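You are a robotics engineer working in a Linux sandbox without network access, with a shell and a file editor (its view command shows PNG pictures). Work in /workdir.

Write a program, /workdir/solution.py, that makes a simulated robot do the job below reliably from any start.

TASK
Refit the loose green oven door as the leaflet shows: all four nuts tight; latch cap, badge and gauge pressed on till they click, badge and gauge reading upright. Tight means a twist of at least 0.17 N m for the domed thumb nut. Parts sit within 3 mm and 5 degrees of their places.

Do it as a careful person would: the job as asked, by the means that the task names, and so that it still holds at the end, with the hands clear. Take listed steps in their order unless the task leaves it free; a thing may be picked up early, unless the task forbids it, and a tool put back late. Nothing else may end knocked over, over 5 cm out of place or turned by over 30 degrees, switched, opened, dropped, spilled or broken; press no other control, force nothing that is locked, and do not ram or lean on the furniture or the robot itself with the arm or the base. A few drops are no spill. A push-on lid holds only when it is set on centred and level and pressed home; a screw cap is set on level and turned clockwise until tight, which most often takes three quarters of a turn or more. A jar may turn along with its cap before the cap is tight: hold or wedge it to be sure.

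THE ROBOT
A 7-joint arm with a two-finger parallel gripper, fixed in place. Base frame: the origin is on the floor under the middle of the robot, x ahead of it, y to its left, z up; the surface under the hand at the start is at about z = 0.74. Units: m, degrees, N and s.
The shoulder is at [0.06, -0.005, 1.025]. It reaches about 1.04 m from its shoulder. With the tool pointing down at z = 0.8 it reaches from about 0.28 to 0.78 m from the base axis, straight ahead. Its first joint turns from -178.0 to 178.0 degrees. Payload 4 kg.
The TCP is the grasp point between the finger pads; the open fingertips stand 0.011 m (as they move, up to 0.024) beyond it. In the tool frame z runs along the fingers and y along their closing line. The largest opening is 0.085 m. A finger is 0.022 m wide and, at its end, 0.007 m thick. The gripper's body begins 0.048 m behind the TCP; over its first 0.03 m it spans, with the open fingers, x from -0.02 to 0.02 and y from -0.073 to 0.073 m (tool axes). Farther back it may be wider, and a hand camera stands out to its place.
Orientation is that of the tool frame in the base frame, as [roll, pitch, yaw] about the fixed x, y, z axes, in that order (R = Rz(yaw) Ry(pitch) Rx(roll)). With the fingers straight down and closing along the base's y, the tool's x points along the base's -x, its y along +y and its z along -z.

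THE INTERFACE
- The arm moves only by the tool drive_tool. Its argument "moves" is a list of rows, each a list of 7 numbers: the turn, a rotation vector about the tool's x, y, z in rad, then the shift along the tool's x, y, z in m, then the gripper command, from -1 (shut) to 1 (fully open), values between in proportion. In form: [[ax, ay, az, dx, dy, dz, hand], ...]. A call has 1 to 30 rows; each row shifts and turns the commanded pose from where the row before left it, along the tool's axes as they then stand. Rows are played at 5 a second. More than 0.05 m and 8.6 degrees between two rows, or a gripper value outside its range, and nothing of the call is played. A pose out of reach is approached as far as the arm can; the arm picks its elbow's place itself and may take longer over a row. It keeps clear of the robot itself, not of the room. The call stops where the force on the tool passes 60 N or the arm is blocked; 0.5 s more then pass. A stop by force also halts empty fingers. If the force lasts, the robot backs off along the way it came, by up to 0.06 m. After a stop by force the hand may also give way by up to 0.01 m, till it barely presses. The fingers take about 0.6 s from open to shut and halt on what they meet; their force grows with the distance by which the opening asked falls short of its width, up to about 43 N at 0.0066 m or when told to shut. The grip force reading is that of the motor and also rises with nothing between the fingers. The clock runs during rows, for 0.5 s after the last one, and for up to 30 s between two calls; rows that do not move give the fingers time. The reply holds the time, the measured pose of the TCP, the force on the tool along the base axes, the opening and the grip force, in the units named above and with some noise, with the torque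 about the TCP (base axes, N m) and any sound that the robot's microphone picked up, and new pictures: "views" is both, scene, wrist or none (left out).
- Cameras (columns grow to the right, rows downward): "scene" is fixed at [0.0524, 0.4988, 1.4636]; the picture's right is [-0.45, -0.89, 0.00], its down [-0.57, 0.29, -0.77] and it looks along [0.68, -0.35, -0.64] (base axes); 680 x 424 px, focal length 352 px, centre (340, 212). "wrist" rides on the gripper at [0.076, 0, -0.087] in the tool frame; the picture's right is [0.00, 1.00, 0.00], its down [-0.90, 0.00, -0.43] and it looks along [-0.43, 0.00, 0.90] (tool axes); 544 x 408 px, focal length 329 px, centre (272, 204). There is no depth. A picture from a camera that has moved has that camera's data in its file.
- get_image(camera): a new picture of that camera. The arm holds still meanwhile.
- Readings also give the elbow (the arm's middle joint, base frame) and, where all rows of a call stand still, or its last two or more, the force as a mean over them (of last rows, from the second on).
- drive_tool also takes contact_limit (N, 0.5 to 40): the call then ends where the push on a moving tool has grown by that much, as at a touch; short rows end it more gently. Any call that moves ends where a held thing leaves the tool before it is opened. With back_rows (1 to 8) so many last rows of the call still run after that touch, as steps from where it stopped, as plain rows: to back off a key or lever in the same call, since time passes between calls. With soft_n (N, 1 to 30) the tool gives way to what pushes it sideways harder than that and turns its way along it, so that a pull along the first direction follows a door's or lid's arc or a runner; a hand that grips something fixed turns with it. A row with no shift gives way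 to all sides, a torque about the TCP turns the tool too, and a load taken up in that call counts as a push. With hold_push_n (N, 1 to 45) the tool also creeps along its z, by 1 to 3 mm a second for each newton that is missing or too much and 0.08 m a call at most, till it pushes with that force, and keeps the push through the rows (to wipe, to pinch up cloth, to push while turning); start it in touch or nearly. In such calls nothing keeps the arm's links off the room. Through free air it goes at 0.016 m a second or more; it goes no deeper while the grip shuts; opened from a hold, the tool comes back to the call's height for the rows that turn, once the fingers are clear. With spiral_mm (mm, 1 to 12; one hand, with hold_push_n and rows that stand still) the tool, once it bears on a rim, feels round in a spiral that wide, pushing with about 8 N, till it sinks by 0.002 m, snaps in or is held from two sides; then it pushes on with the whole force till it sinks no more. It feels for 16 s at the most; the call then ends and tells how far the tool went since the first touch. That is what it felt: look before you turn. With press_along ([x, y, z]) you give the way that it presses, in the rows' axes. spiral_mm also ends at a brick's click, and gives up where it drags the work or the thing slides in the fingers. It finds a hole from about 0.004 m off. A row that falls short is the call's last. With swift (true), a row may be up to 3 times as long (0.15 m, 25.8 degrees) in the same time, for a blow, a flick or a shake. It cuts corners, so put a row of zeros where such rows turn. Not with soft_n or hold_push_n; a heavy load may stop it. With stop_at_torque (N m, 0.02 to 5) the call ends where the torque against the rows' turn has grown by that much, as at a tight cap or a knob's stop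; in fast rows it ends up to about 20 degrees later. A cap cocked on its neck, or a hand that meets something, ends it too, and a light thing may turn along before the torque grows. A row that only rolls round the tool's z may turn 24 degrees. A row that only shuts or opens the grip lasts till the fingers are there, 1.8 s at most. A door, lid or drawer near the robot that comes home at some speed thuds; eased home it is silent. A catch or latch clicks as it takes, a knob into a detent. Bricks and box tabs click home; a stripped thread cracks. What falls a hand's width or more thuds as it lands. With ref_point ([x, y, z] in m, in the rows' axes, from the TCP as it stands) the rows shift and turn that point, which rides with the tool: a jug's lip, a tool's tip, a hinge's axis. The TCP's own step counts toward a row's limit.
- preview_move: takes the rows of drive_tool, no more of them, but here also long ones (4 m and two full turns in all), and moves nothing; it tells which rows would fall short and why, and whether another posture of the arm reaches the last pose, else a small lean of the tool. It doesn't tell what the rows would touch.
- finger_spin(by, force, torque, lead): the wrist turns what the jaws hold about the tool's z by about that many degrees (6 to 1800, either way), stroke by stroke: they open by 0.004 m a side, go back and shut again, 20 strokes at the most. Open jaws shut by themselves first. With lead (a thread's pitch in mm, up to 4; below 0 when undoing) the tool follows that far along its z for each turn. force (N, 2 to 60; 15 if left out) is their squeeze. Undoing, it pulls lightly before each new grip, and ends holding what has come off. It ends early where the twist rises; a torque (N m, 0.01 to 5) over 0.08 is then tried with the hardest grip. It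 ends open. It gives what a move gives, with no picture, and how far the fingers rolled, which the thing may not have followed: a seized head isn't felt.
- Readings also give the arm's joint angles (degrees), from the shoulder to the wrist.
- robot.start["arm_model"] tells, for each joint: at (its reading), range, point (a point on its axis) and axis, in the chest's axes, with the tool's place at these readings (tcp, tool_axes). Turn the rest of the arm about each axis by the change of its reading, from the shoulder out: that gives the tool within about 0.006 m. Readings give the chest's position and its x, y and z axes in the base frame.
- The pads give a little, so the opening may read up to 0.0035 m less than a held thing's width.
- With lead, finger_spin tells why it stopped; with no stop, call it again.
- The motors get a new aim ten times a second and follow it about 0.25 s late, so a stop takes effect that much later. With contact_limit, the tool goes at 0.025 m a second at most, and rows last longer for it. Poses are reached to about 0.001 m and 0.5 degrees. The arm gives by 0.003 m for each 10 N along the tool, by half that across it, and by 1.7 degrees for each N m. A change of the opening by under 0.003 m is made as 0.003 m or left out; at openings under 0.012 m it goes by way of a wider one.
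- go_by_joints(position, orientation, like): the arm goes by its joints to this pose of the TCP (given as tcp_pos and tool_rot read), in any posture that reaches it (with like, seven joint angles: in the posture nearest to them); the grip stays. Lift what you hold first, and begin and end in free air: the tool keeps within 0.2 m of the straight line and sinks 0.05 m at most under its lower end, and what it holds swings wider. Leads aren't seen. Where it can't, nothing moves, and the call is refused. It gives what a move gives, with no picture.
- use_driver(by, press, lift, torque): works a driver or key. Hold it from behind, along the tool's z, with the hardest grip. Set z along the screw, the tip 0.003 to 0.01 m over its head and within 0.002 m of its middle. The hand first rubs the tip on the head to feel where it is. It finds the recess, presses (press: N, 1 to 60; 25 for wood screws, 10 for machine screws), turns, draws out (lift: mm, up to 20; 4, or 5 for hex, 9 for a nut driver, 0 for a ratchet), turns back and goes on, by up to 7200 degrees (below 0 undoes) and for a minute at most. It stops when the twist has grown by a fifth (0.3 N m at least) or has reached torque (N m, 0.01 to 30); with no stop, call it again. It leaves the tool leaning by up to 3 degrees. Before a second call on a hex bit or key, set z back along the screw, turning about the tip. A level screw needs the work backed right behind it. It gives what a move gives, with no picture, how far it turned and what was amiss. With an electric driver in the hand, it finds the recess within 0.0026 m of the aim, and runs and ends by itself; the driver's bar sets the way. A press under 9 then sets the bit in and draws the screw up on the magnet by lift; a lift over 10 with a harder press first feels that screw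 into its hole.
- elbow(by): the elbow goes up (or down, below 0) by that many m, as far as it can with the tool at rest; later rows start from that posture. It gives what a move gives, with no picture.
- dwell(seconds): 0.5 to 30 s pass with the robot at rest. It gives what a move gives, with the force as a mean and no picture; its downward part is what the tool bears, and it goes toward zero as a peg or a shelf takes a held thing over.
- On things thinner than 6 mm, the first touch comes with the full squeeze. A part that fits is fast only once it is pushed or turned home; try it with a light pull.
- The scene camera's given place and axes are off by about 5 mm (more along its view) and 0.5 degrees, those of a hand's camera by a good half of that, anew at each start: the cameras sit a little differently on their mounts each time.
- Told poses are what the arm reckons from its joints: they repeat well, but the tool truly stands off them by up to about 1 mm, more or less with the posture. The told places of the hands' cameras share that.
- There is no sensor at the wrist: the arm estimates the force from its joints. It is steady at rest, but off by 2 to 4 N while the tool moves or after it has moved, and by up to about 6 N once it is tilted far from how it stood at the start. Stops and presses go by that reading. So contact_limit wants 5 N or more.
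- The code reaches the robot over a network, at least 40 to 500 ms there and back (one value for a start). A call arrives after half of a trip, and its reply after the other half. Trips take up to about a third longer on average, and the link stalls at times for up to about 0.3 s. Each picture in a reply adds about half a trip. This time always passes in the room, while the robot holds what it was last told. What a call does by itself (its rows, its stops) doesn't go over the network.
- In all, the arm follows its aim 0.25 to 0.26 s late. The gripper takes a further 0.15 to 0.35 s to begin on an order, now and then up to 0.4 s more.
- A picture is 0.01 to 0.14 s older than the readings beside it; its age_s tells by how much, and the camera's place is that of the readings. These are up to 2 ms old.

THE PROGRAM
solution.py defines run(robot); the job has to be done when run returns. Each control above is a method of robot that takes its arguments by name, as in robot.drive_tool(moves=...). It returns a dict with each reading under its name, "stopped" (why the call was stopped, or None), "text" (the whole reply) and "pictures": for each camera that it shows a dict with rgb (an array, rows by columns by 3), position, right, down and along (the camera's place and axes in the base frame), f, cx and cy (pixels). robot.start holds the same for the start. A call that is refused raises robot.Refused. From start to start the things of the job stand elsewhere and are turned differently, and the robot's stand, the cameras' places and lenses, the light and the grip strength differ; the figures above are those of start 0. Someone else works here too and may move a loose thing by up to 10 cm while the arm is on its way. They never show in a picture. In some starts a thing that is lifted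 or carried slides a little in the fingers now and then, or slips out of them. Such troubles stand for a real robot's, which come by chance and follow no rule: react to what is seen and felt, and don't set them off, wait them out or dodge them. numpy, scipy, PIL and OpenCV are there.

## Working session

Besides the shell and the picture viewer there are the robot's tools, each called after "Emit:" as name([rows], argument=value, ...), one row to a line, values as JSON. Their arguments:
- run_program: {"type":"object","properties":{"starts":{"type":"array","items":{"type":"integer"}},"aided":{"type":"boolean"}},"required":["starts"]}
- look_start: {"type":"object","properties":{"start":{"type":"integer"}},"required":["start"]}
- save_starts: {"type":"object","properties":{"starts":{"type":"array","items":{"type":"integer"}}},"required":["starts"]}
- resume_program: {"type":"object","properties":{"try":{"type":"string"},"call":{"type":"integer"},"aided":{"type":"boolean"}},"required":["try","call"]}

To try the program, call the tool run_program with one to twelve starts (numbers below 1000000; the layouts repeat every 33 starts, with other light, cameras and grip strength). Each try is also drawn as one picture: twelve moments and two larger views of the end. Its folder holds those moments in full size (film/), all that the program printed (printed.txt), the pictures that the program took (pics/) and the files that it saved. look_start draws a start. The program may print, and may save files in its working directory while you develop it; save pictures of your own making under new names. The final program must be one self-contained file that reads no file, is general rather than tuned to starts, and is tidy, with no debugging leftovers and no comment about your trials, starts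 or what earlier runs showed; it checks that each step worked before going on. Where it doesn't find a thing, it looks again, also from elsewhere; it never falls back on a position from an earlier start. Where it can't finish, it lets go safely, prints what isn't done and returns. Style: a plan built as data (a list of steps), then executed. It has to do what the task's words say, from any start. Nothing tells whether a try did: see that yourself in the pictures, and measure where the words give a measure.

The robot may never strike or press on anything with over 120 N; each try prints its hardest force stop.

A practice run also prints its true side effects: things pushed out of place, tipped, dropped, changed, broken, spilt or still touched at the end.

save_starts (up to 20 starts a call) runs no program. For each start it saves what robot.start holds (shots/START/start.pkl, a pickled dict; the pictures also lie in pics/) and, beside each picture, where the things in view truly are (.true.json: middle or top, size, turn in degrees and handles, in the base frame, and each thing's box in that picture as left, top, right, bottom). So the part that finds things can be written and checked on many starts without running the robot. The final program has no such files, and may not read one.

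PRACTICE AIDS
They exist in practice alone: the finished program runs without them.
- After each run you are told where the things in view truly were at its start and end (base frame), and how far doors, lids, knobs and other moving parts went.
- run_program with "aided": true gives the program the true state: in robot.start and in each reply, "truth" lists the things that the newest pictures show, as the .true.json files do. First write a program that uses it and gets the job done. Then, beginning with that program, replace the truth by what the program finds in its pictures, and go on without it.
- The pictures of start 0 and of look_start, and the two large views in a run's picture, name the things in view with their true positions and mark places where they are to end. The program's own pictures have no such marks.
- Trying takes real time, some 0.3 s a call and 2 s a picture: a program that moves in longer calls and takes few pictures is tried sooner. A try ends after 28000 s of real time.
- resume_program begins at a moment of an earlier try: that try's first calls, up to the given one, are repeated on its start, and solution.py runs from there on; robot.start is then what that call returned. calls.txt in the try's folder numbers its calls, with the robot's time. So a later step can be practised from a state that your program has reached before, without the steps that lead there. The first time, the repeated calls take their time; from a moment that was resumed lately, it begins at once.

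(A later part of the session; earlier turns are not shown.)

```bash
cd /workdir/dev; cat src/c_shapes.py src/d_views.py
```

```text
# ---------------------------------------------------------------- shapes (in mm)

def lattice(xs, ys, zs, spacing):
    axes = [np.linspace(a, b, int(np.ceil((b - a) / spacing)) + 1) for a, b in (xs, ys, zs)]
    return np.stack(np.meshgrid(*axes), -1).reshape(-1, 3)


def circle(r, z, x=0.0, y=0.0, n=32):
    a = np.arange(n) * 2 * np.pi / n
    return np.c_[x + r * np.cos(a), y + r * np.sin(a), np.full(n, z)]


def turned(profile, x=0.0, y=0.0, n=32):
    return np.vstack([circle(r, z, x, y, n) for r, z in profile])


def oblong(x0, x1, width, z, radii, inset=0.0, y=0.0):
    (left, right), h = radii, width / 2
    corners = [(x1 - right, h - right, right), (x0 + left, h - left, left),
               (x0 + left, left - h, left), (x1 - right, right - h, right)]
    return np.array([(cx + max(r - inset, 0.05) * np.cos(a), y + cy + max(r - inset, 0.05) * np.sin(a), z)
                     for k, (cx, cy, r) in enumerate(corners) for a in (k + np.linspace(0, 1, 6)) * np.pi / 2])


def slab(x0, x1, width, z0, z1, radii, fillet, y=0.0):
    return np.vstack([oblong(x0, x1, width, z, radii, fillet * (1 - np.cos(a)), y)
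                      for a in np.linspace(0, np.pi / 2, 4 if fillet > 2 else 2)
                      for z in (z0 + fillet * (1 - np.sin(a)), z1 - fillet * (1 - np.sin(a)))])


def pin(x, y, r, foot, top):
    return turned([(r, foot), (r, top - 1.1), (r - 1.1, top)], x, y, 16)


class Rim:
    """A closed line on a thing; dark where its inside is darker than its outside."""

    def __init__(self, points, weight=1.0, dark=False):
        self.points, self.weight, self.dark = points * MM, weight, dark
        self.skin = self.points[::4]

    def ahead(self, depth):
        """Its corners, cut back to where depth is positive."""
        return self.points if depth.min() > 0 else self.points[:0]

    def line(self, pixels):
        return np.arange(len(pixels))

    def hides(self, eye, points):
        return np.zeros(len(points), bool)


class Lump(Rim):
    """A convex piece of a thing, seen by its outline."""

    def __init__(self, points, weight=1.0, dark=False):
        super().__init__(points, weight, dark)
        self.faces = np.unique(ConvexHull(self.points).equations.round(7), axis=0)
        low, high = self.points.min(0), self.points.max(0)
        skin = lattice((low[0], high[0]), (low[1], high[1]), (0, 0), 4.5 * MM)
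        roof = self.faces[self.faces[:, 2] > 0.05]
        skin[:, 2] = (-(skin @ roof[:, :3].T + roof[:, 3]) / roof[:, 2]).min(1)
        self.skin = np.vstack([skin[(skin @ self.faces[:, :3].T + self.faces[:, 3]).max(1) < 0.5 * MM],
                               self.points[self.points[:, 2] > (low[2] + high[2]) / 2 - MM][::2]])

    def ahead(self, depth):
        front, back = depth > 0, depth <= 0
        t = (depth[front, None] / (depth[front, None] - depth[back][::8]))[..., None]
        cut = self.points[front, None] * (1 - t) + self.points[back][::8] * t
        return np.vstack([self.points[front], cut[::2].reshape(-1, 3)])

    def line(self, pixels):
        return cv2.convexHull(pixels.astype(np.float32), clockwise=True, returnPoints=False)[:, 0]

    def hides(self, eye, points):
        a = self.faces[:, :3] @ eye + self.faces[:, 3] + 0.4 * MM
        b = points @ self.faces[:, :3].T + self.faces[:, 3] + 0.4 * MM
        t = a / (a - b + 1e-12)
        enter = np.where((a > 0) & (b <= 0), t, 0).max(1)
        leave = np.where((a <= 0) & (b > 0), t, 1).min(1)
        return (enter < leave) & ~((a > 0) & (b > 0)).any(1)


def hidden(shape, T, eye, points):
    eye, points = apply(inv(T), eye), apply(inv(T), points)
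    return np.any([piece.hides(eye, points) for piece in shape], axis=0)


def skin(shape, T):
    """Points all over the upper side of a shape."""
    return apply(T, np.vstack([piece.skin for piece in shape]))


LEAFLET = [Rim(np.array([(-210, 0, 0), (210, 0, 0)]), 0.3),
           *[Rim(np.array([(u, 0, 0), (u, v, z)])) for u in (-210, 210) for v, z in ((100, 198), (193, 1))]]
DOOR_HALF, DOOR_TOP, DOOR_TONE = (194.65, 134.4), 34.0, -0.8
DOOR = [Lump(slab(-194.65, 194.65, 268.8, 0, DOOR_TOP, (10, 10), 9.9), 0.3, dark=True),
        Lump(slab(-180, -166, 28, DOOR_TOP, 41.3, (0.6, 0.6), 0.5, y=-60)),
        Rim(circle(23.5, 38, 25, 70)), Rim(circle(27, 38, 25, 70)),
        Lump(pin(-95, -60, 3.6, DOOR_TOP, 58)),
        *[Lump(pin(135, v, 3.0, DOOR_TOP, 54)) for v in (75, -75)],
        *[Lump(pin(102, v, 2.9, DOOR_TOP, 42)) for v in (75, -75)],
        *[Lump(pin(u, -85, 2.2, DOOR_TOP, 39.5)) for u in (-10, 60)],
        *[Lump(pin(u, 25, 2.9, DOOR_TOP, 80)) for u in (-172, -72)],
        *[Lump(pin(-173, v, 2.5, 41.3, 55)) for v in (-49, -71)]]


@dataclass(eq=False)
class Kind:
    name: str
    shape: list
    look: list                  # areas seen from above, the outline first, each with its log brightness on the table
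    width: float                # between the fingers
    height: float
    length: float = 0.0         # 0 for a round thing
    level: float = 8.0          # the height at which it has that look
    cue: float = 0.1            # how far to go by colour (the straps) or parallax (the rest) instead
    domed: bool = False         # glossy and without edges: the fingers find its middle better than the camera
    upright: 'Kind' = None      # the same thing the right way up, if this is a way of lying fallen over
    turn: tuple = (0, 0, 0)     # then the turn, in degrees about its axes, from which it falls nearer to upright

    def __post_init__(self):
        self.upright = self.upright or self

    @property
    def fallen(self):
        return self.upright is not self

    @property
    def turns_matter(self):
        return bool(self.length) or self.name == 'gauge'


def _kinds():
    def bar(length, width, radius):
        return oblong(-length / 2, length / 2, width, 0, (radius, radius))

    knuckle = turned([(11.2, -15), (11.2, 15)], n=24)[:, [0, 2, 1]] + (57.3, 0, 11.3)
    yield Kind('hinge strap',
               [Lump(slab(-69, 50, 22.4, 0, 11.3, (5.4, 5.4), 0.8)), Lump(knuckle),
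                Rim(circle(3.75, 11.3, -52.3), dark=True), Rim(circle(3.75, 11.3, -19.3), dark=True)],
               [(bar(138, 23, 5), -0.8), (oblong(46, 69, 32, 0, (2, 2)), -0.8),
                (circle(3.7, 0, -52.3), -1.3), (circle(3.7, 0, -19.3), -1.3)], 22.4, 22.5, 138, cue=0.5)
    yield Kind('nut', [Lump(turned([(12.3, 0), (12.4, 8.8), (10.6, 12), (6.6, 15.6), (2.6, 18)]))],
               [(circle(12.5, 0), -0.17), (circle(10, 0), -0.07), (circle(7.5, 0), 0.05)], 24.2, 18,
               cue=0.6, domed=True)
    yield Kind('latch bush',
               [Lump(turned([(10.7, 0), (10.7, 8)])), Rim(circle(10.5, 8), 0.5), Rim(circle(4.5, 8), dark=True)],
               [(circle(10.7, 0), -0.15), (circle(4.5, 0), -1.0)], 21.6, 8)
    yield Kind('latch bar',
               [Lump(slab(-65, 64, 13.5, 0, 8, (2.8, 5.2), 0.8)), Rim(circle(4.7, 8, 52.2), dark=True),
                Lump(turned([(4.8, 16), (7.7, 19.6), (7.7, 32), (5.8, 34)], 4.2), 2.0, dark=True)],
               [(bar(129, 13.5, 4), -0.05), (circle(4.7, 0, 52.2), -1.0), (circle(8, 0, 4.2), -0.6)], 13.8, 34, 130)
    yield Kind('latch cap', [Lump(turned([(10.9, 0), (11, 10.5), (7.2, 13.9), (2, 15)]), dark=True)],
               [(circle(11.3, 0), -1.1)], 22, 15, domed=True)
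    yield Kind('pillar',
               [Lump(turned([(9.8, 0), (9.8, 26)])), Rim(circle(9.6, 26), 0.5), Rim(circle(3.3, 26), dark=True)],
               [(circle(14, 0), -0.15), (circle(9.8, 0), 0.15), (circle(3.3, 0), -0.9)], 19.4, 26, level=26)
    yield Kind('handle bar',
               [Lump(slab(-66, 64.5, 19.2, 0, 10.5, (4, 8.3), 1.5)),
                Rim(circle(4.3, 10.5, -51.2), dark=True), Rim(circle(4.3, 10.5, 48.8), dark=True)],
               [(oblong(-66, 64.5, 19.2, 0, (4, 8.3)), 0.1),
                (circle(4.3, 0, -51.2), -0.9), (circle(4.3, 0, 48.8), -0.9)], 19.8, 11, 132)
    yield Kind('gauge', [Lump(turned([(21.7, 0), (22, 17.5)])), Rim(circle(20, 17))],
               [(circle(22, 0), 0.15), (circle(8, 0), 0.08)], 44, 18, level=17)
    yield Kind('badge',
               [Lump(slab(-50, 50, 28, 0, 9.7, (0.6, 0.6), 0.5)),
                Rim(oblong(-46, 46, 19.2, 9.7, (1.5, 1.5)), 0.4), Rim(oblong(-47.3, 47.3, 21.6, 9.7, (2.5, 2.5)), 0.4)],
               [(bar(100, 28, 1), 0.1), (bar(80, 8, 1), -0.15)], 28, 10, 100)
    yield Kind('hotplate lid', [Lump(turned([(15.5, 0), (15.5, 6), (10, 10), (3, 11)]))],
               [(circle(15.3, 0), 0.05)], 31, 11, cue=0.5)


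def fallen(kind, tip, turn, tone, bores=(), cue=0.1):
    """The kind tipped over by these degrees about its axes; bores are holes (x, radius) in its underside."""
    pieces = kind.shape + [Rim(circle(r, 0, x)[::-1], 2.0, dark=True) for x, r in bores]
    points = [apply(screw(turn=np.radians(tip)), piece.points) / MM for piece in pieces]
    low, high = points[0].min(0), points[0].max(0)
    middle = (low + high) / 2 * (not kind.length, 1, 0) + (0, 0, np.vstack(points)[:, 2].min())
    points = [p - middle for p in points]
    top = np.vstack(points)[:, 2].max()
    look = [(p[ConvexHull(p[:, :2]).vertices], tone) for p, piece in zip(points, pieces) if isinstance(piece, Lump)]
    look += [(p, tone - 0.8) for p, piece in zip(points, pieces) if piece.dark and p[:, 2].min() > top - 0.1]
    inverted = 180 in tip
    return Kind(kind.name, [type(piece)(p, piece.weight, piece.dark) for p, piece in zip(points, pieces)], look,
                high[1] - low[1], top, kind.length or (0.0 if inverted else high[0] - low[0]),
                round(top * (1 if inverted else 0.7)), cue, upright=kind, turn=turn)


STRAP, NUT, BUSH, LATCH, CAP, PILLAR, HANDLE, GAUGE, BADGE, LID = _kinds()
KINDS = [STRAP, NUT, BUSH, LATCH, CAP, PILLAR, HANDLE, GAUGE, BADGE, LID,
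         *[fallen(STRAP, (side * 90, 0, 0), (side * -50, 0, 0), -0.8, cue=0.5) for side in (1, -1)],
         fallen(HANDLE, (90, 0, 0), (-50, 0, 0), 0.1),
         fallen(BADGE, (90, 0, 0), (-50, 0, 0), 0.1),
         fallen(BADGE, (180, 0, 0), (0, -105, 0), 0.1, [(-35, 2.7), (35, 2.7)]),
         fallen(PILLAR, (0, 90, 0), (0, -80, 0), 0.05, [(0, 3.3)], 0.4),
         fallen(BUSH, (0, 90, 0), (0, -80, 0), -0.15),
         fallen(NUT, (0, 90, 0), (0, -80, 0), -0.05, [(0, 3.3)], 0.6),
         fallen(NUT, (0, 180, 0), (0, -90, 0), 0.0, [(0, 3.3)]),
         fallen(CAP, (0, 90, 0), (0, -80, 0), -1.1),
         fallen(CAP, (0, 180, 0), (0, -90, 0), -0.9, [(0, 4.7)])]


# ---------------------------------------------------------------- pictures

def finger_tip(opening):
    """How far the fingertips stand beyond the TCP."""
    return np.sqrt((57.1 * MM) ** 2 - (opening / 2 - 5 * MM) ** 2) - 32.8 * MM


def finger_pieces(opening):
    """Convex pieces, in the tool frame, that cover both fingers."""
    y, z = opening / 2 / MM, finger_tip(opening) / MM
    pad = [(12, y - 1, z + 2.5), (12, y + 9, z + 2.5), (12, y - 1, z - 38), (12, y + 9, z - 38)]
    back = [(9, y + 5, z - 3), (9, y + 14, z - 6), (15, y + 30, z - 36), (15, y + 2, z - 42)]
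    links = [(20, y + 2, z - 38), (20, y + 32, z - 38), (20, y / 2 + 58, z - 62), (20, y / 2 + 58, -80), (20, 6, -66)]
    return [np.array([(sx * a, side * b, c) for a, b, c in piece for sx in (1, -1)]) * MM
            for piece in (pad, back, links) for side in (1, -1)]


class View:
    """A picture with its camera's pose."""

    def __init__(self, picture, mount=np.eye(4), tool=None, opening=None):
        self.rgb = cv2.GaussianBlur(picture['rgb'].astype(np.float32), (0, 0), 0.7)
        self.f, self.centre = picture['f'], np.array([picture['cx'], picture['cy']]) - 0.5
        axes = np.transpose([picture['right'], picture['down'], picture['along']])
        self.told = screw(picture['position'], Rot.from_matrix(axes).as_rotvec())
        self.pose, self.tool = self.told @ mount, tool
        self.gx, self.gy = cv2.Scharr(self.rgb, -1, 1, 0) / 32, cv2.Scharr(self.rgb, -1, 0, 1) / 32
        self.free = np.pad(np.ones(np.subtract(self.rgb.shape[:2], 6), np.uint8), 3)
        for piece in finger_pieces(opening) if tool is not None else []:
            cv2.fillConvexPoly(self.free, cv2.convexHull(self.project(apply(tool, piece)).round().astype(np.int32)), 0)

    def project(self, points):
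        q = apply(inv(self.pose), points)
        return (self.f * q[..., :2] / np.maximum(q[..., 2:], 5 * MM) + self.centre).astype(np.float32)

    def sample(self, image, pixels, how=cv2.INTER_LINEAR):
        if pixels.ndim == 3:
            return cv2.remap(image, pixels.astype(np.float32), None, how)
        return self.sample(image, pixels[None], how)[0]

    def sees(self, pixels):
        return self.sample(self.free, pixels, cv2.INTER_NEAREST) > 0

    def edges(self, shape, T, blockers=()):
        """The shape's visible edges: points on it, their pixels and outward normals, weights, darkness."""
        found, camera = [], inv(self.pose) @ T
        for piece in shape:
            corners = piece.ahead(apply(camera, piece.points)[:, 2] - 35 * MM)
            if len(corners) < 2:
                continue
            pixels = self.project(apply(T, corners))
            i = piece.line(pixels)
            j = np.roll(i, -1)
            sides = pixels[j] - pixels[i]
            lengths = norm(sides, axis=1) + 1e-9
            ends = np.r_[0, np.cumsum(lengths)]
            s = np.arange(1.0, min(ends[-1], 12000), 2.0)
            k = np.searchsorted(ends, s, 'right') - 1
            depth, t = apply(camera, corners)[:, 2], (s - ends[k]) / lengths[k]
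            t = (t * depth[i[k]] / (t * depth[i[k]] + (1 - t) * depth[j[k]]))[:, None]
            found.append(np.c_[corners[i[k]] * (1 - t) + corners[j[k]] * t, sides[k][:, ::-1] * (-1, 1) / lengths[k, None],
                               np.full((len(k), 2), (piece.weight, piece.dark))])
        found = np.vstack(found + [np.zeros((0, 7))])
        if len(found):
            found = found[self.sees(self.project(apply(T, found[:, :3])))]
        for other, place in [(shape, T), *blockers]:
            found = found[~hidden(other, place, self.pose[:3, 3], apply(T, found[:, :3]))]
        return found[:, :3], self.project(apply(T, found[:, :3])), found[:, 3:5], found[:, 5], found[:, 6] > 0

    def peaks(self, pixels, normals, dark, reach):
        """Offsets along the normals at which the picture has an edge, and how clear each is."""
        offsets = np.arange(-reach - 0.5, reach + 0.6, 0.5)
        at = pixels[:, None] + offsets[None, :, None] * normals[:, None]
        gx, gy = (self.sample(g, at, cv2.INTER_CUBIC) for g in (self.gx, self.gy))
        nx, ny = normals[:, 0, None, None], normals[:, 1, None, None]
        across, along = gx * nx + gy * ny, ((gy * nx - gx * ny) ** 2).mean(2)[:, 1:-1]
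        steep = np.sqrt((across ** 2).mean(2)) * ~(dark[:, None] & (across.sum(2) < 0))
        before, here, after = steep[:, :-2], steep[:, 1:-1], steep[:, 2:]
        top = (here > before) & (here >= after)
        offsets = offsets[1:-1] + 0.25 * top * (after - before) / np.where(top, 2 * here - before - after, 1)
        clear = top * here / (2 + here / 2 + steep.max(1, keepdims=True) / 2)
        return offsets, clear * (here ** 2 / (here ** 2 + along + 1e-6)) ** 2

    def flow(self, points, normals):
        """How far edges at these points move along their normals as the points shift and turn (mm, mrad)."""
        q = apply(inv(self.pose), points)
        slope = self.f / q[:, 2:] * np.c_[normals, -(normals * q[:, :2]).sum(1) / q[:, 2]]
        return np.c_[slope, np.cross(q, slope)] * MM


def carried_over(T):
    """Turns a small shift and turn in a frame into the same motion in the frame's parent."""
    R, p = T[:3, :3], T[:3, 3]
    return np.block([[R, np.cross(p, R.T).T], [np.zeros((3, 3)), R]])


def settle(terms, stiffness, start, sigma):
    """Robust least squares over edges that each have several candidates; returns the step and the match."""
    x, match = np.zeros(len(stiffness)), 0.0
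    for _ in range(12):
        H, b, best, total = np.diag(stiffness), -stiffness * start, 0.0, 40.0
        for columns, J, offsets, clear, weights in terms:
            liking = clear * np.exp(-(offsets - (J @ x[columns])[:, None]) ** 2 / (2 * sigma ** 2))
            H[np.ix_(columns, columns)] += (J.T * (weights * liking.sum(1))) @ J
            b[columns] += J.T @ (weights * (liking * offsets).sum(1))
            best, total = best + weights @ liking.max(1), total + weights.sum()
        x, match = np.linalg.solve(H, b), best / total
    return x, match


FIXED = 1e7
LYING = np.array([0.02, 0.02, FIXED, FIXED, FIXED, 0.001])
ROUGH, FINE = [(7, 3.5), (5, 2.0), (3, 1.2), (3, 0.8)], [(4, 1.8), (3, 1.1), (3, 0.8)]


def fit(shape, T, views, passes=FINE, stiffness=LYING, blockers=()):
    """Moves the shape onto the edges in the views; returns its pose and how well it matches (0 to 1)."""
    moved, match = np.zeros(6), 0.0
    for reach, sigma in passes:
        terms = []
        for view in views:
            points, pixels, normals, weights, dark = view.edges(shape, T, blockers)
            if len(points):
                J = view.flow(apply(T, points), normals) @ carried_over(inv(view.pose) @ T)
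                terms.append((np.arange(6), J, *view.peaks(pixels, normals, dark, reach), weights))
        step, match = settle(terms, stiffness, moved, sigma)
        T, moved = T @ screw(step[:3] * MM, step[3:] * MM), moved + step
    return T, match


def calibrate(views, door):
    """Fits the door and the hand camera's error on its mount together; returns both, and the match."""
    state = np.zeros(12 + 6 * len(views))
    stiffness = np.r_[LYING, [0.3] * 3, [0.1] * 3, np.tile([40.0] * 3 + [10.0] * 3, len(views))]
    for reach, sigma in [(10, 5), (8, 3.5), (5, 2), (4, 1.3), (3, 0.9), (3, 0.7)]:
        terms = []
        for i, view in enumerate(views):
            points, pixels, normals, weights, dark = view.edges(DOOR, door)
            if len(points):
                flow = view.flow(apply(door, points), normals)
                J = np.c_[flow @ carried_over(inv(view.pose) @ door), -flow, -flow]
                terms.append((np.r_[:12, 12 + 6 * i:18 + 6 * i], J, *view.peaks(pixels, normals, dark, reach), weights))
        step, match = settle(terms, stiffness, state, sigma)
        state += step
        door = door @ screw(step[:3] * MM, step[3:6] * MM)
        for view, own in zip(views, state[12:].reshape(-1, 6) + state[6:12]):
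            view.pose = view.told @ screw(own[:3] * MM, own[3:] * MM)
    return door, screw(state[6:9] * MM, state[9:12] * MM), match
```

```bash
cd /workdir/dev; cat src/e_finding.py src/f_grips.py
```

```text
# ---------------------------------------------------------------- finding things

def grid(frame, box, cell, height):
    u, v = np.meshgrid(np.arange(box[0], box[1], cell), np.arange(box[2], box[3], cell))
    return apply(frame, np.dstack([u, v, np.full(u.shape, height)]) * MM)


def within(frame, box, points):
    x, y, _ = np.moveaxis(apply(inv(frame), points), -1, 0) / MM
    return (box[0] < x) & (x < box[1]) & (box[2] < y) & (y < box[3])


def blur(image, sigma):
    return cv2.GaussianBlur(image, (0, 0), sigma)


def greenness(views, points):
    """How much greener than the light things round them the points of a level plane look (0 to 1)."""
    green, seen = np.zeros((2, *points.shape[:2]), np.float32)
    for view in views:
        rgb = blur(view.rgb, 1.0) + 8
        tint, light, pixels = np.log(rgb[..., 1] / rgb[..., 0]), rgb.mean(2), view.project(points)
        tint -= np.median(tint[light >= np.percentile(light, 75)])
        green += view.sample(np.clip((tint - 0.03) / 0.12, 0, 1), pixels) * view.sees(pixels)
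        seen += view.sees(pixels)
    return np.where(seen > 0, green / np.maximum(seen, 1), 0.3).astype(np.float32)


def spot_door(views, centre, reach, cell):
    """The door's rough pose near centre, by its colour, with its long edge facing the robot."""
    points = grid(pose((*centre[:2], TABLE)), (-reach, reach, -reach, reach), cell, DOOR_TOP - 6)
    green = greenness(views, points)
    x, y = np.meshgrid(*[np.arange(-(280 // cell), 280 // cell + 1) * cell] * 2)
    best = -1.0, None
    for yaw in np.arange(0, 180, 1.5):
        c, s = np.cos(np.radians(yaw)), np.sin(np.radians(yaw))
        outside = np.maximum(abs(x * c + y * s) - 195, abs(y * c - x * s) - 135)
        body = np.clip(0.5 - outside / cell, 0, 1)
        border = (1 - body) * (outside < 24)
        match = cv2.filter2D(green, -1, body / body.sum() - 0.6 * border / border.sum())
        if match.max() > best[0]:
            best = match.max(), pose((*points.reshape(-1, 3)[match.argmax(), :2], TABLE), yaw)
    match, door = best
    return door @ pose(yaw=0 if door[:3, 1] @ (door[:3, 3] - SHOULDER) > 0 else 180), match


def spot_leaflet(views, door):
    """The pose of the leaflet that leans behind the door."""
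    fits = [fit(LEAFLET, door @ pose((u * MM, 0.165, 0)), views, [(12, 6), (6, 3), (3, 1.2)], LYING / 4)
            for u in range(-100, 101, 20)]
    return max(fits, key=lambda found: found[1])[0]


def flattened(views, points, fine, coarse):
    """Each view's local contrast on a level plane, and its weight there."""
    contrast, weights = np.zeros((2, len(views), *points.shape[:2]), np.float32)
    for i, view in enumerate(views):
        pixels, ray = view.project(points), view.pose[:3, 3] - points
        seen = cv2.erode(view.sees(pixels).astype(np.float32), None)
        light = np.log(view.sample(view.rgb, pixels).mean(2) + 10) * seen
        contrast[i] = blur(light, fine) / (blur(seen, fine) + 1e-6) - blur(light, coarse) / (blur(seen, coarse) + 1e-6)
        weights[i] = seen * (ray[..., 2] / norm(ray, axis=2)) ** 3
    return contrast, weights


def relief(views, points):
    """Local contrast on a level plane, averaged over the views."""
    contrast, weights = flattened(views, points, 0.4, 12)
    return (contrast.clip(-0.3, 0.3) * weights ** 2).sum(0) / ((weights ** 2).sum(0) + 0.02)


def parallax(views, points):
    """How much the views disagree about a level plane: they do where a thing stands on it."""
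    contrast, weights = flattened(views, points, 1.3, 5)
    contrast, total = contrast.clip(-0.2, 0.2), weights.sum(0) + 1e-6
    mean = (contrast * weights).sum(0) / total
    spread = ((contrast - mean) ** 2 * weights).sum(0) / (total - (weights ** 2).sum(0) / total + 1e-3)
    return np.sqrt(blur(spread, 2) / (0.15 * blur(mean ** 2, 2) + 4e-4)).clip(0, 2.5) / 2.5


def likeness(kind, ground):
    """What relief and a cue show of a kind with its shadow on a ground that bright, and the window for them."""
    half = int(max(kind.length, kind.width) / 2) + 18
    light, body = np.zeros((2, 8 * half + 4, 8 * half + 4), np.float32)
    for area, tone in kind.look:
        for image, value in ((light, tone - ground), (body, 1.0)):
            cv2.fillConvexPoly(image, ((area[:, :2] + half) * 4 + 1.5).round().astype(np.int32), value)
    gap = cv2.distanceTransform((body == 0).astype(np.uint8), cv2.DIST_L2, 5) / 4
    light -= 0.33 * np.exp(-gap / 6) * (gap > 0)
    light, gap = (cv2.resize(image, None, fx=0.25, fy=0.25, interpolation=cv2.INTER_AREA) for image in (light, gap))
    light = blur(light, 1.0) - cv2.GaussianBlur(light, (0, 0), 12, borderType=cv2.BORDER_CONSTANT)
    return light.clip(-0.3, 0.3), 0.7 * (1 - gap / 7).clip(0, 1), ((15 - gap) / 4).clip(0, 1)


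def correlation(image, pattern, window):
    window = window / window.sum()
    pattern = pattern - (pattern * window).sum()
    shared, mean, square = (cv2.filter2D(part, -1, kernel, borderType=cv2.BORDER_REPLICATE)
                            for part, kernel in ((image, pattern * window), (image, window), (image ** 2, window)))
    own = (pattern ** 2 * window).sum()
    return shared / np.sqrt(own * (np.maximum(square - mean ** 2, 0) + 0.1 * own))


def candidates(kind, maps, allowed, frame, box, ground):
    """The poses within the box at which the maps (relief and a cue) look most like the kind, and how much."""
    cell, images = 1 + int(kind.length // 50), likeness(kind, ground)
    maps, half = [blur(image, 0.5 * cell)[::cell, ::cell] for image in maps], len(images[0]) // 2
    images, scores = [blur(image, 0.5 * cell) for image in images], []
    yaws = np.arange(0, 360, 15 / cell) if kind.length else [0.0]
    for yaw in yaws:
        back = pose((half, half, 0), -yaw) @ np.diag([cell, cell, 1, 1]) @ pose((-(half // cell), -(half // cell), 0))
        light, body, window = (cv2.warpAffine(image, back[:2, [0, 1, 3]], (2 * (half // cell) + 1,) * 2,
                                              flags=cv2.INTER_LINEAR | cv2.WARP_INVERSE_MAP) for image in images)
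        share = 0.6 if ground else kind.cue
        scores.append((1 - share) * correlation(maps[0], light, window).clip(0.25, 1)
                      + share * correlation(maps[1], body, window))
    best, turn, found = np.where(allowed[::cell, ::cell], np.max(scores, 0), -1.0), np.argmax(scores, 0), []
    while len(found) < (5 if kind.length else 10) and best.max() > 0.2:
        row, column = np.unravel_index(best.argmax(), best.shape)
        where = np.array([box[0] + column * cell, box[2] + row * cell, 0]) * MM
        found.append((frame @ pose(where, yaws[turn[row, column]]), float(best.max())))
        cv2.circle(best, (int(column), int(row)), int(max(14, kind.length / 4) / cell), -1.0, -1)
    return found


def ink(kind):
    """The print on the gauge or the badge, at four cells a mm."""
    image = np.zeros((161, 161) if kind is GAUGE else (65, 353), np.uint8)

    def cell(x, y):
        return round(4 * x) + image.shape[1] // 2, round(4 * y) + image.shape[0] // 2

    def write(text, edges, bottom, top):
        for letter, left, right in zip(text, edges, edges[1:]):
            glyph = cv2.putText(np.zeros((90, 90), np.uint8), letter, (12, 70), cv2.FONT_HERSHEY_TRIPLEX, 2, 255, 6)
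            x, y, w, h = cv2.boundingRect(glyph)
            (x0, y0), (x1, y1) = cell(left + 0.3, bottom), cell(right - 0.3, top)
            image[y0:y1, x0:x1] = cv2.resize(glyph[y:y + h, x:x + w][::-1], (x1 - x0, y1 - y0),
                                             interpolation=cv2.INTER_AREA)

    if kind is BADGE:
        write('CAPSTOWELL', (-40.3, -32.3, -23.7, -16.5, -10.2, -2.5, 5.8, 17, 24.8, 32.6, 40.3), -4, 4)
    else:
        write('OVEN', (-8, -3.8, -0.1, 3.3, 7.3), -13.3, -9.5)
        for i, angle in enumerate(np.radians(np.arange(202.5, -23, -22.5))):
            way = np.array([np.cos(angle), np.sin(angle)])
            cv2.line(image, cell(*way * (15 if i % 2 else 12.7)), cell(*way * 18), 200, 2, cv2.LINE_AA)
        cv2.line(image, cell(0, -2.2), cell(-17, -6.7), 255, 3, cv2.LINE_AA)
        cv2.circle(image, cell(0, -2.2), 9, 255, -1, cv2.LINE_AA)
        cv2.fillConvexPoly(image, np.array([cell(-3.2, 7.2), cell(3, 7.2), cell(0, 11.5)]), 220, cv2.LINE_AA)
    return image.astype(np.float32) / 255


def read_print(kind, T, view):
    """Turns the gauge's or the badge's pose so that its print is upright; also tells how well that shows."""
    pattern = ink(kind)
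    pattern = blur(pattern, 8) - blur(pattern, 2)
    (rows, columns), level = np.array(pattern.shape) // 2, 17 if kind is GAUGE else 9.7
    y, x = np.mgrid[-rows:rows + 1, -columns:columns + 1]
    face = np.hypot(x, y) < 75 if kind is GAUGE else abs(y) < 26
    box = np.array([-columns - 6, columns + 6.5, -rows - 6, rows + 6.5]) / 4
    light = np.log(view.rgb[..., 1] + 10)

    def match(yaw):
        pixels = view.project(grid(T @ pose(yaw=yaw), box, 0.25, level))
        flat = view.sample(light, pixels)
        flat = (flat - blur(flat, 8)) * view.sees(pixels)
        shared, square = (cv2.matchTemplate(a, b.astype(np.float32), cv2.TM_CCORR)
                          for a, b in ((flat, pattern * face), (flat ** 2, face)))
        return float((shared / np.sqrt((square.clip(0) + 1e-3) * (pattern[face] ** 2).sum())).max())

    yaw = max(range(0, 360, 4 if kind is GAUGE else 180), key=match)
    if kind is GAUGE:
        yaw = max(yaw + np.arange(-3, 3.1, 0.5), key=match)
    return T @ pose(yaw=yaw), match(yaw)


@dataclass(eq=False)
class Part:
    kind: Kind
    pose: np.ndarray
    score: float = 0.0

    @property
    def on_door(self):
        return self.pose[2, 3] > TABLE + 10 * MM

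    def spine(self):
        half = max(self.kind.length - self.kind.width, 0) / 2 * MM
        return apply(self.pose, np.linspace((-half, 0, 0), (half, 0, 0), 15))

    def overlaps(self, other):
        gaps = norm((self.spine()[:, None] - other.spine())[..., :2], axis=2)
        return gaps.min() < (self.kind.width + other.kind.width) * 0.4 * MM


def sightings(kinds, views, frame, box, allowed, blockers):
    """Parts of these kinds that may lie within the box on the frame's level, the table's or the door's."""
    on_door, found = frame[2, 3] > TABLE + 10 * MM, []
    reliefs = {level: relief(views, grid(frame, box, 1.0, level)) for level in {kind.level for kind in kinds}}
    standing, green = parallax(views, grid(frame, box, 1.0, 0)), greenness(views, grid(frame, box, 1.0, 8))
    for kind in kinds:
        cue = (standing, green, 1 - green, standing)[2 * on_door + (kind.upright is STRAP)]
        for T, likely in candidates(kind, (reliefs[kind.level], cue), allowed, frame, box, DOOR_TONE * on_door):
            near = [view for view in views if view.sees(view.project(T[None, :3, 3]))[0]]
            fitted, match = max((fit(kind.shape, T @ pose(yaw=yaw), near, ROUGH, blockers=blockers)
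                                 for yaw in ((0, 180) if kind.length else (0,))), key=lambda one: one[1])
            found.append(Part(kind, T if kind is NUT else fitted, likely + match))
    return found
# ---------------------------------------------------------------- grips

@dataclass
class Hold:
    """A place to take a part by (mm)."""
    x: float                    # along the part
    width: float
    low: float                  # the fingertips over the part's underside
    cost: float = 0.0
    round: bool = False
    fits: bool = True           # good for fitting the part, not only for moving it


HOLDS = {
    STRAP: [Hold(-4, 22.4, 2), Hold(-16, 22.4, 2, 4), Hold(8, 22.4, 2, 4), Hold(24, 22.4, 2, 4, fits=False),
            Hold(-30, 22.4, 2, 15, fits=False)],
    LATCH: [Hold(38, 13.5, 1.5), Hold(28, 13.5, 1.5, 4), Hold(-20, 13.5, 1.5, 6, fits=False),
            Hold(4.2, 15.4, 18, 6, round=True, fits=False)],
    HANDLE: [Hold(x, 19.2, 2, abs(x) / 3, fits=abs(x) < 20) for x in (0, -15, 15, -35, 35)],
    BADGE: [Hold(x, 28, 2, abs(x) / 2, fits=abs(x) < 20) for x in (0, -8, 8, -28, 28)],
    NUT: [Hold(0, 24.2, 2, round=True)],
    BUSH: [Hold(0, 21.4, 1.5, round=True)],
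    CAP: [Hold(0, 22, 2.5, round=True)],
    PILLAR: [Hold(0, 19.4, 8, round=True)],
    GAUGE: [Hold(0, 44, 7, round=True)]}

# Places where the shut fingertips can bear on a long part to slide it.
TOPS = {kind: [Hold(x, 0, top, abs(x) / 10, round=True, fits=False) for x in xs] for kind, top, xs in (
    (STRAP, 11.3, (-36, -4, 28)), (LATCH, 8, (-45, -25, 30)), (HANDLE, 10.5, (-30, 0, 30)), (BADGE, 9.7, (-30, 0, 30)))}

# What stands about (mm): the leaflet in its own frame; the model kitchen's walls and units and the room's wall.
LEAFLET_FOOT = (-216, 216, -6, 260)
LEAFLET_SHEET = np.vstack([lattice((-213, 213), (v, v), (2 * v + 8,) * 2, 14) for v in range(-4, 135, 5)]) * MM
NEIGHBOURS = [(406, 560, 132, 151, 204), (436, 560, 88, 104, 140), (441, 560, 73, 160, 27), (474, 540, -180, -35, 76),
              (-480, 480, 372, 372, 430)]
DOOR_FACE = lattice((-DOOR_HALF[0], DOOR_HALF[0]), (-DOOR_HALF[1], DOOR_HALF[1]), (DOOR_TOP, DOOR_TOP), 4.5) * MM
SURROUNDINGS = np.vstack([lattice(box[:2], box[2:4], (5, box[4]), 19) for box in NEIGHBOURS]) * MM


def clearance(tool, width, opening, points, load=()):
    """The least distance from the points to the fingers, the hand, its camera, the wrist and a load's box (mm)."""
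    y, tip = opening / 2 / MM, finger_tip(width) / MM
    boxes = np.array([(-11, 11, y + 7.5, tip - 38, tip), (-11, 11, y + 14.4, tip - 40, tip - 6),
                      (-13, 13, y + 20, tip - 50, tip - 34), (-20, 20, y + 28, -70, tip - 42),
                      (-38, 38, max(y + 31, 62), -100, -62), (0, 95, 48, -120, -72), (-50, 50, 50, -360, -95), *load])
    x, y, z = apply(inv(tool), points[norm(points[:, :2] - tool[:2, 3], axis=1) < 0.27]).T[..., None] / MM
    beyond = np.array([np.maximum(boxes[:, 0] - x, x - boxes[:, 1]), abs(y) - boxes[:, 2],
                       np.maximum(boxes[:, 3] - z, z - boxes[:, 4])])
    return (norm(beyond.clip(0), axis=0) + beyond.max(0).clip(None, 0)).min(initial=100.0)


@dataclass
class Grip:
    tool: np.ndarray
    opening: float
    hold: Hold
    fits: bool                  # the part can go from this grip straight onto its seat
    swing: float = 0.0          # a first shut, then this turn and a second shut, bring a domed part to the middle
    room: float = 0.0           # mm between the hand and the nearest obstacle

    @property
    def ajar(self):
        return (self.hold.width + 11) * MM

    def squared(self, part):
        """The part's pose once the fingers have shut on it."""
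        level = pose(self.tool[:3, 3], tilt_and_yaw(self.tool)[1])
        spot = inv(level) @ part.pose @ pose((self.hold.x * MM, 0, 0))
        yaw = heading(spot) if self.hold.round else 180 * round(heading(spot) / 180)
        return level @ pose(spot[:3, 3] * (1, 0, 1), yaw) @ pose((-self.hold.x * MM, 0, 0))


def reachable(tool):
    return not stretch(tool) and not stretch(raised(tool, 0.04)) and abs(winding(tool)) < 150


def strain(tool):
    """A cost that grows as the last joint nears its end."""
    return abs(winding(tool)) / 40 + (max(abs(winding(tool)) - 115, 0) / 6) ** 2


def grips(part, holds, seat):
    """All the grips on a lying part that are in reach, each with its cost."""
    for hold in holds:
        turns = [(yaw, 0) for yaw in range(0, 360, 15)] if hold.round else [
            (heading(part.pose) + end + skew, abs(skew)) for end in (0, 180) for skew in range(-20, 21, 10)]
        for (yaw, skew), lean, higher in itertools.product(turns, [0, *range(-35, -5, 5), *range(10, 46, 5)], (0, 3)):
            tilt = np.radians(lean)
            low = hold.low + higher + (11 - 9 * abs(np.sin(2 * tilt))) * abs(np.sin(tilt))
            tool = (downward(apply(part.pose, (hold.x * MM, 0, low * MM)), yaw, lean)
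                    @ pose((9 * MM * np.sin(2 * tilt), 0, -finger_tip(hold.width * MM))))
            if not reachable(tool):
                continue
            fits = hold.fits and not (lean or skew or higher)
            cost = hold.cost + abs(lean) / 2 + skew + 3 * higher + strain(tool)
            if fits and part.kind.turns_matter:
                seated = seat @ inv(part.pose) @ tool
                fits, cost = reachable(seated), cost + min(strain(seated), 30)
            span = (hold.width + 22 * np.sin(np.radians(skew))) / np.cos(np.radians(skew))
            if fits and part.kind.domed:
                fits, swing = False, 90 * np.sign(winding(tool) or 1)
                yield cost, Grip(tool, (span + 20) * MM, hold, True, swing)
            for margin, extra in ((18, 0), (11, 8), (6, 20)):
                yield cost + extra + 30 * (not fits), Grip(tool, min((span + margin) * MM, OPEN), hold, fits)


def plan_grip(part, holds, seat, obstacles, failed):
    """The best grip on a lying part: upright and square if it can be, clear of obstacles, unlike those that failed."""
    obstacles = obstacles[(norm(obstacles[:, :2] - part.pose[:2, 3], axis=1) < 0.25)
                          & (obstacles[:, 2] > part.pose[2, 3] + 3 * MM)]
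    tall, best = obstacles[obstacles[:, 2] > TABLE + 0.1], (np.inf, None)
    for cost, grip in sorted(grips(part, holds, seat), key=lambda option: option[0]):
        if cost >= best[0]:
            break
        room = min(clearance(grip.tool @ pose(yaw=yaw), grip.hold.width * MM, grip.ajar if yaw else grip.opening, obstacles)
                   for yaw in set(np.linspace(0, grip.swing, 7)))
        overhead = min(clearance(within_reach(raised(grip.tool, up)), OPEN, OPEN, tall) for up in (0, 0.04, 0.1))
        cost += max(14 - room, 0) + 15 * max(2.5 - room, 0) + 3 * max(15 - overhead, 0)
        cost += 40 * sum(norm(miss[:3, 3]) < 10 * MM and norm(turn_of(miss)) < 0.3
                         for miss in (inv(grip.tool) @ tool for tool in failed))
        if room > -6 and overhead > 2 and cost < best[0]:
            best, grip.room = (cost, grip), room
    return best[1]


def plan_slide(part, obstacles, free):
    """The shift that takes a lying part into the open and within easy reach."""
    height = obstacles[:, 2] - part.pose[2, 3]
    tree, spine = cKDTree(obstacles[(3 * MM < height) & (height < 60 * MM), :2]), part.spine()

    def worth(shift):
        gaps = [tree.query((spine + shift * t)[:, :2])[0].min() / MM - part.kind.width / 2 for t in np.linspace(0, 1, 13)]
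        radius = norm((part.pose[:3, 3] + shift - SHOULDER)[:2]) / MM
        barred = min(gaps) < min(gaps[0] - 1, 9) or not free(spine + shift).all()
        return min(gaps[-1], 35) - max(radius - 700, 360 - radius, 0) / 2 - norm(shift) / MM / 20 - 1000 * barred

    return max(np.vstack([circle(r * MM, 0, n=24) for r in (20, 40, 70, 100, 130)]), key=worth)
```

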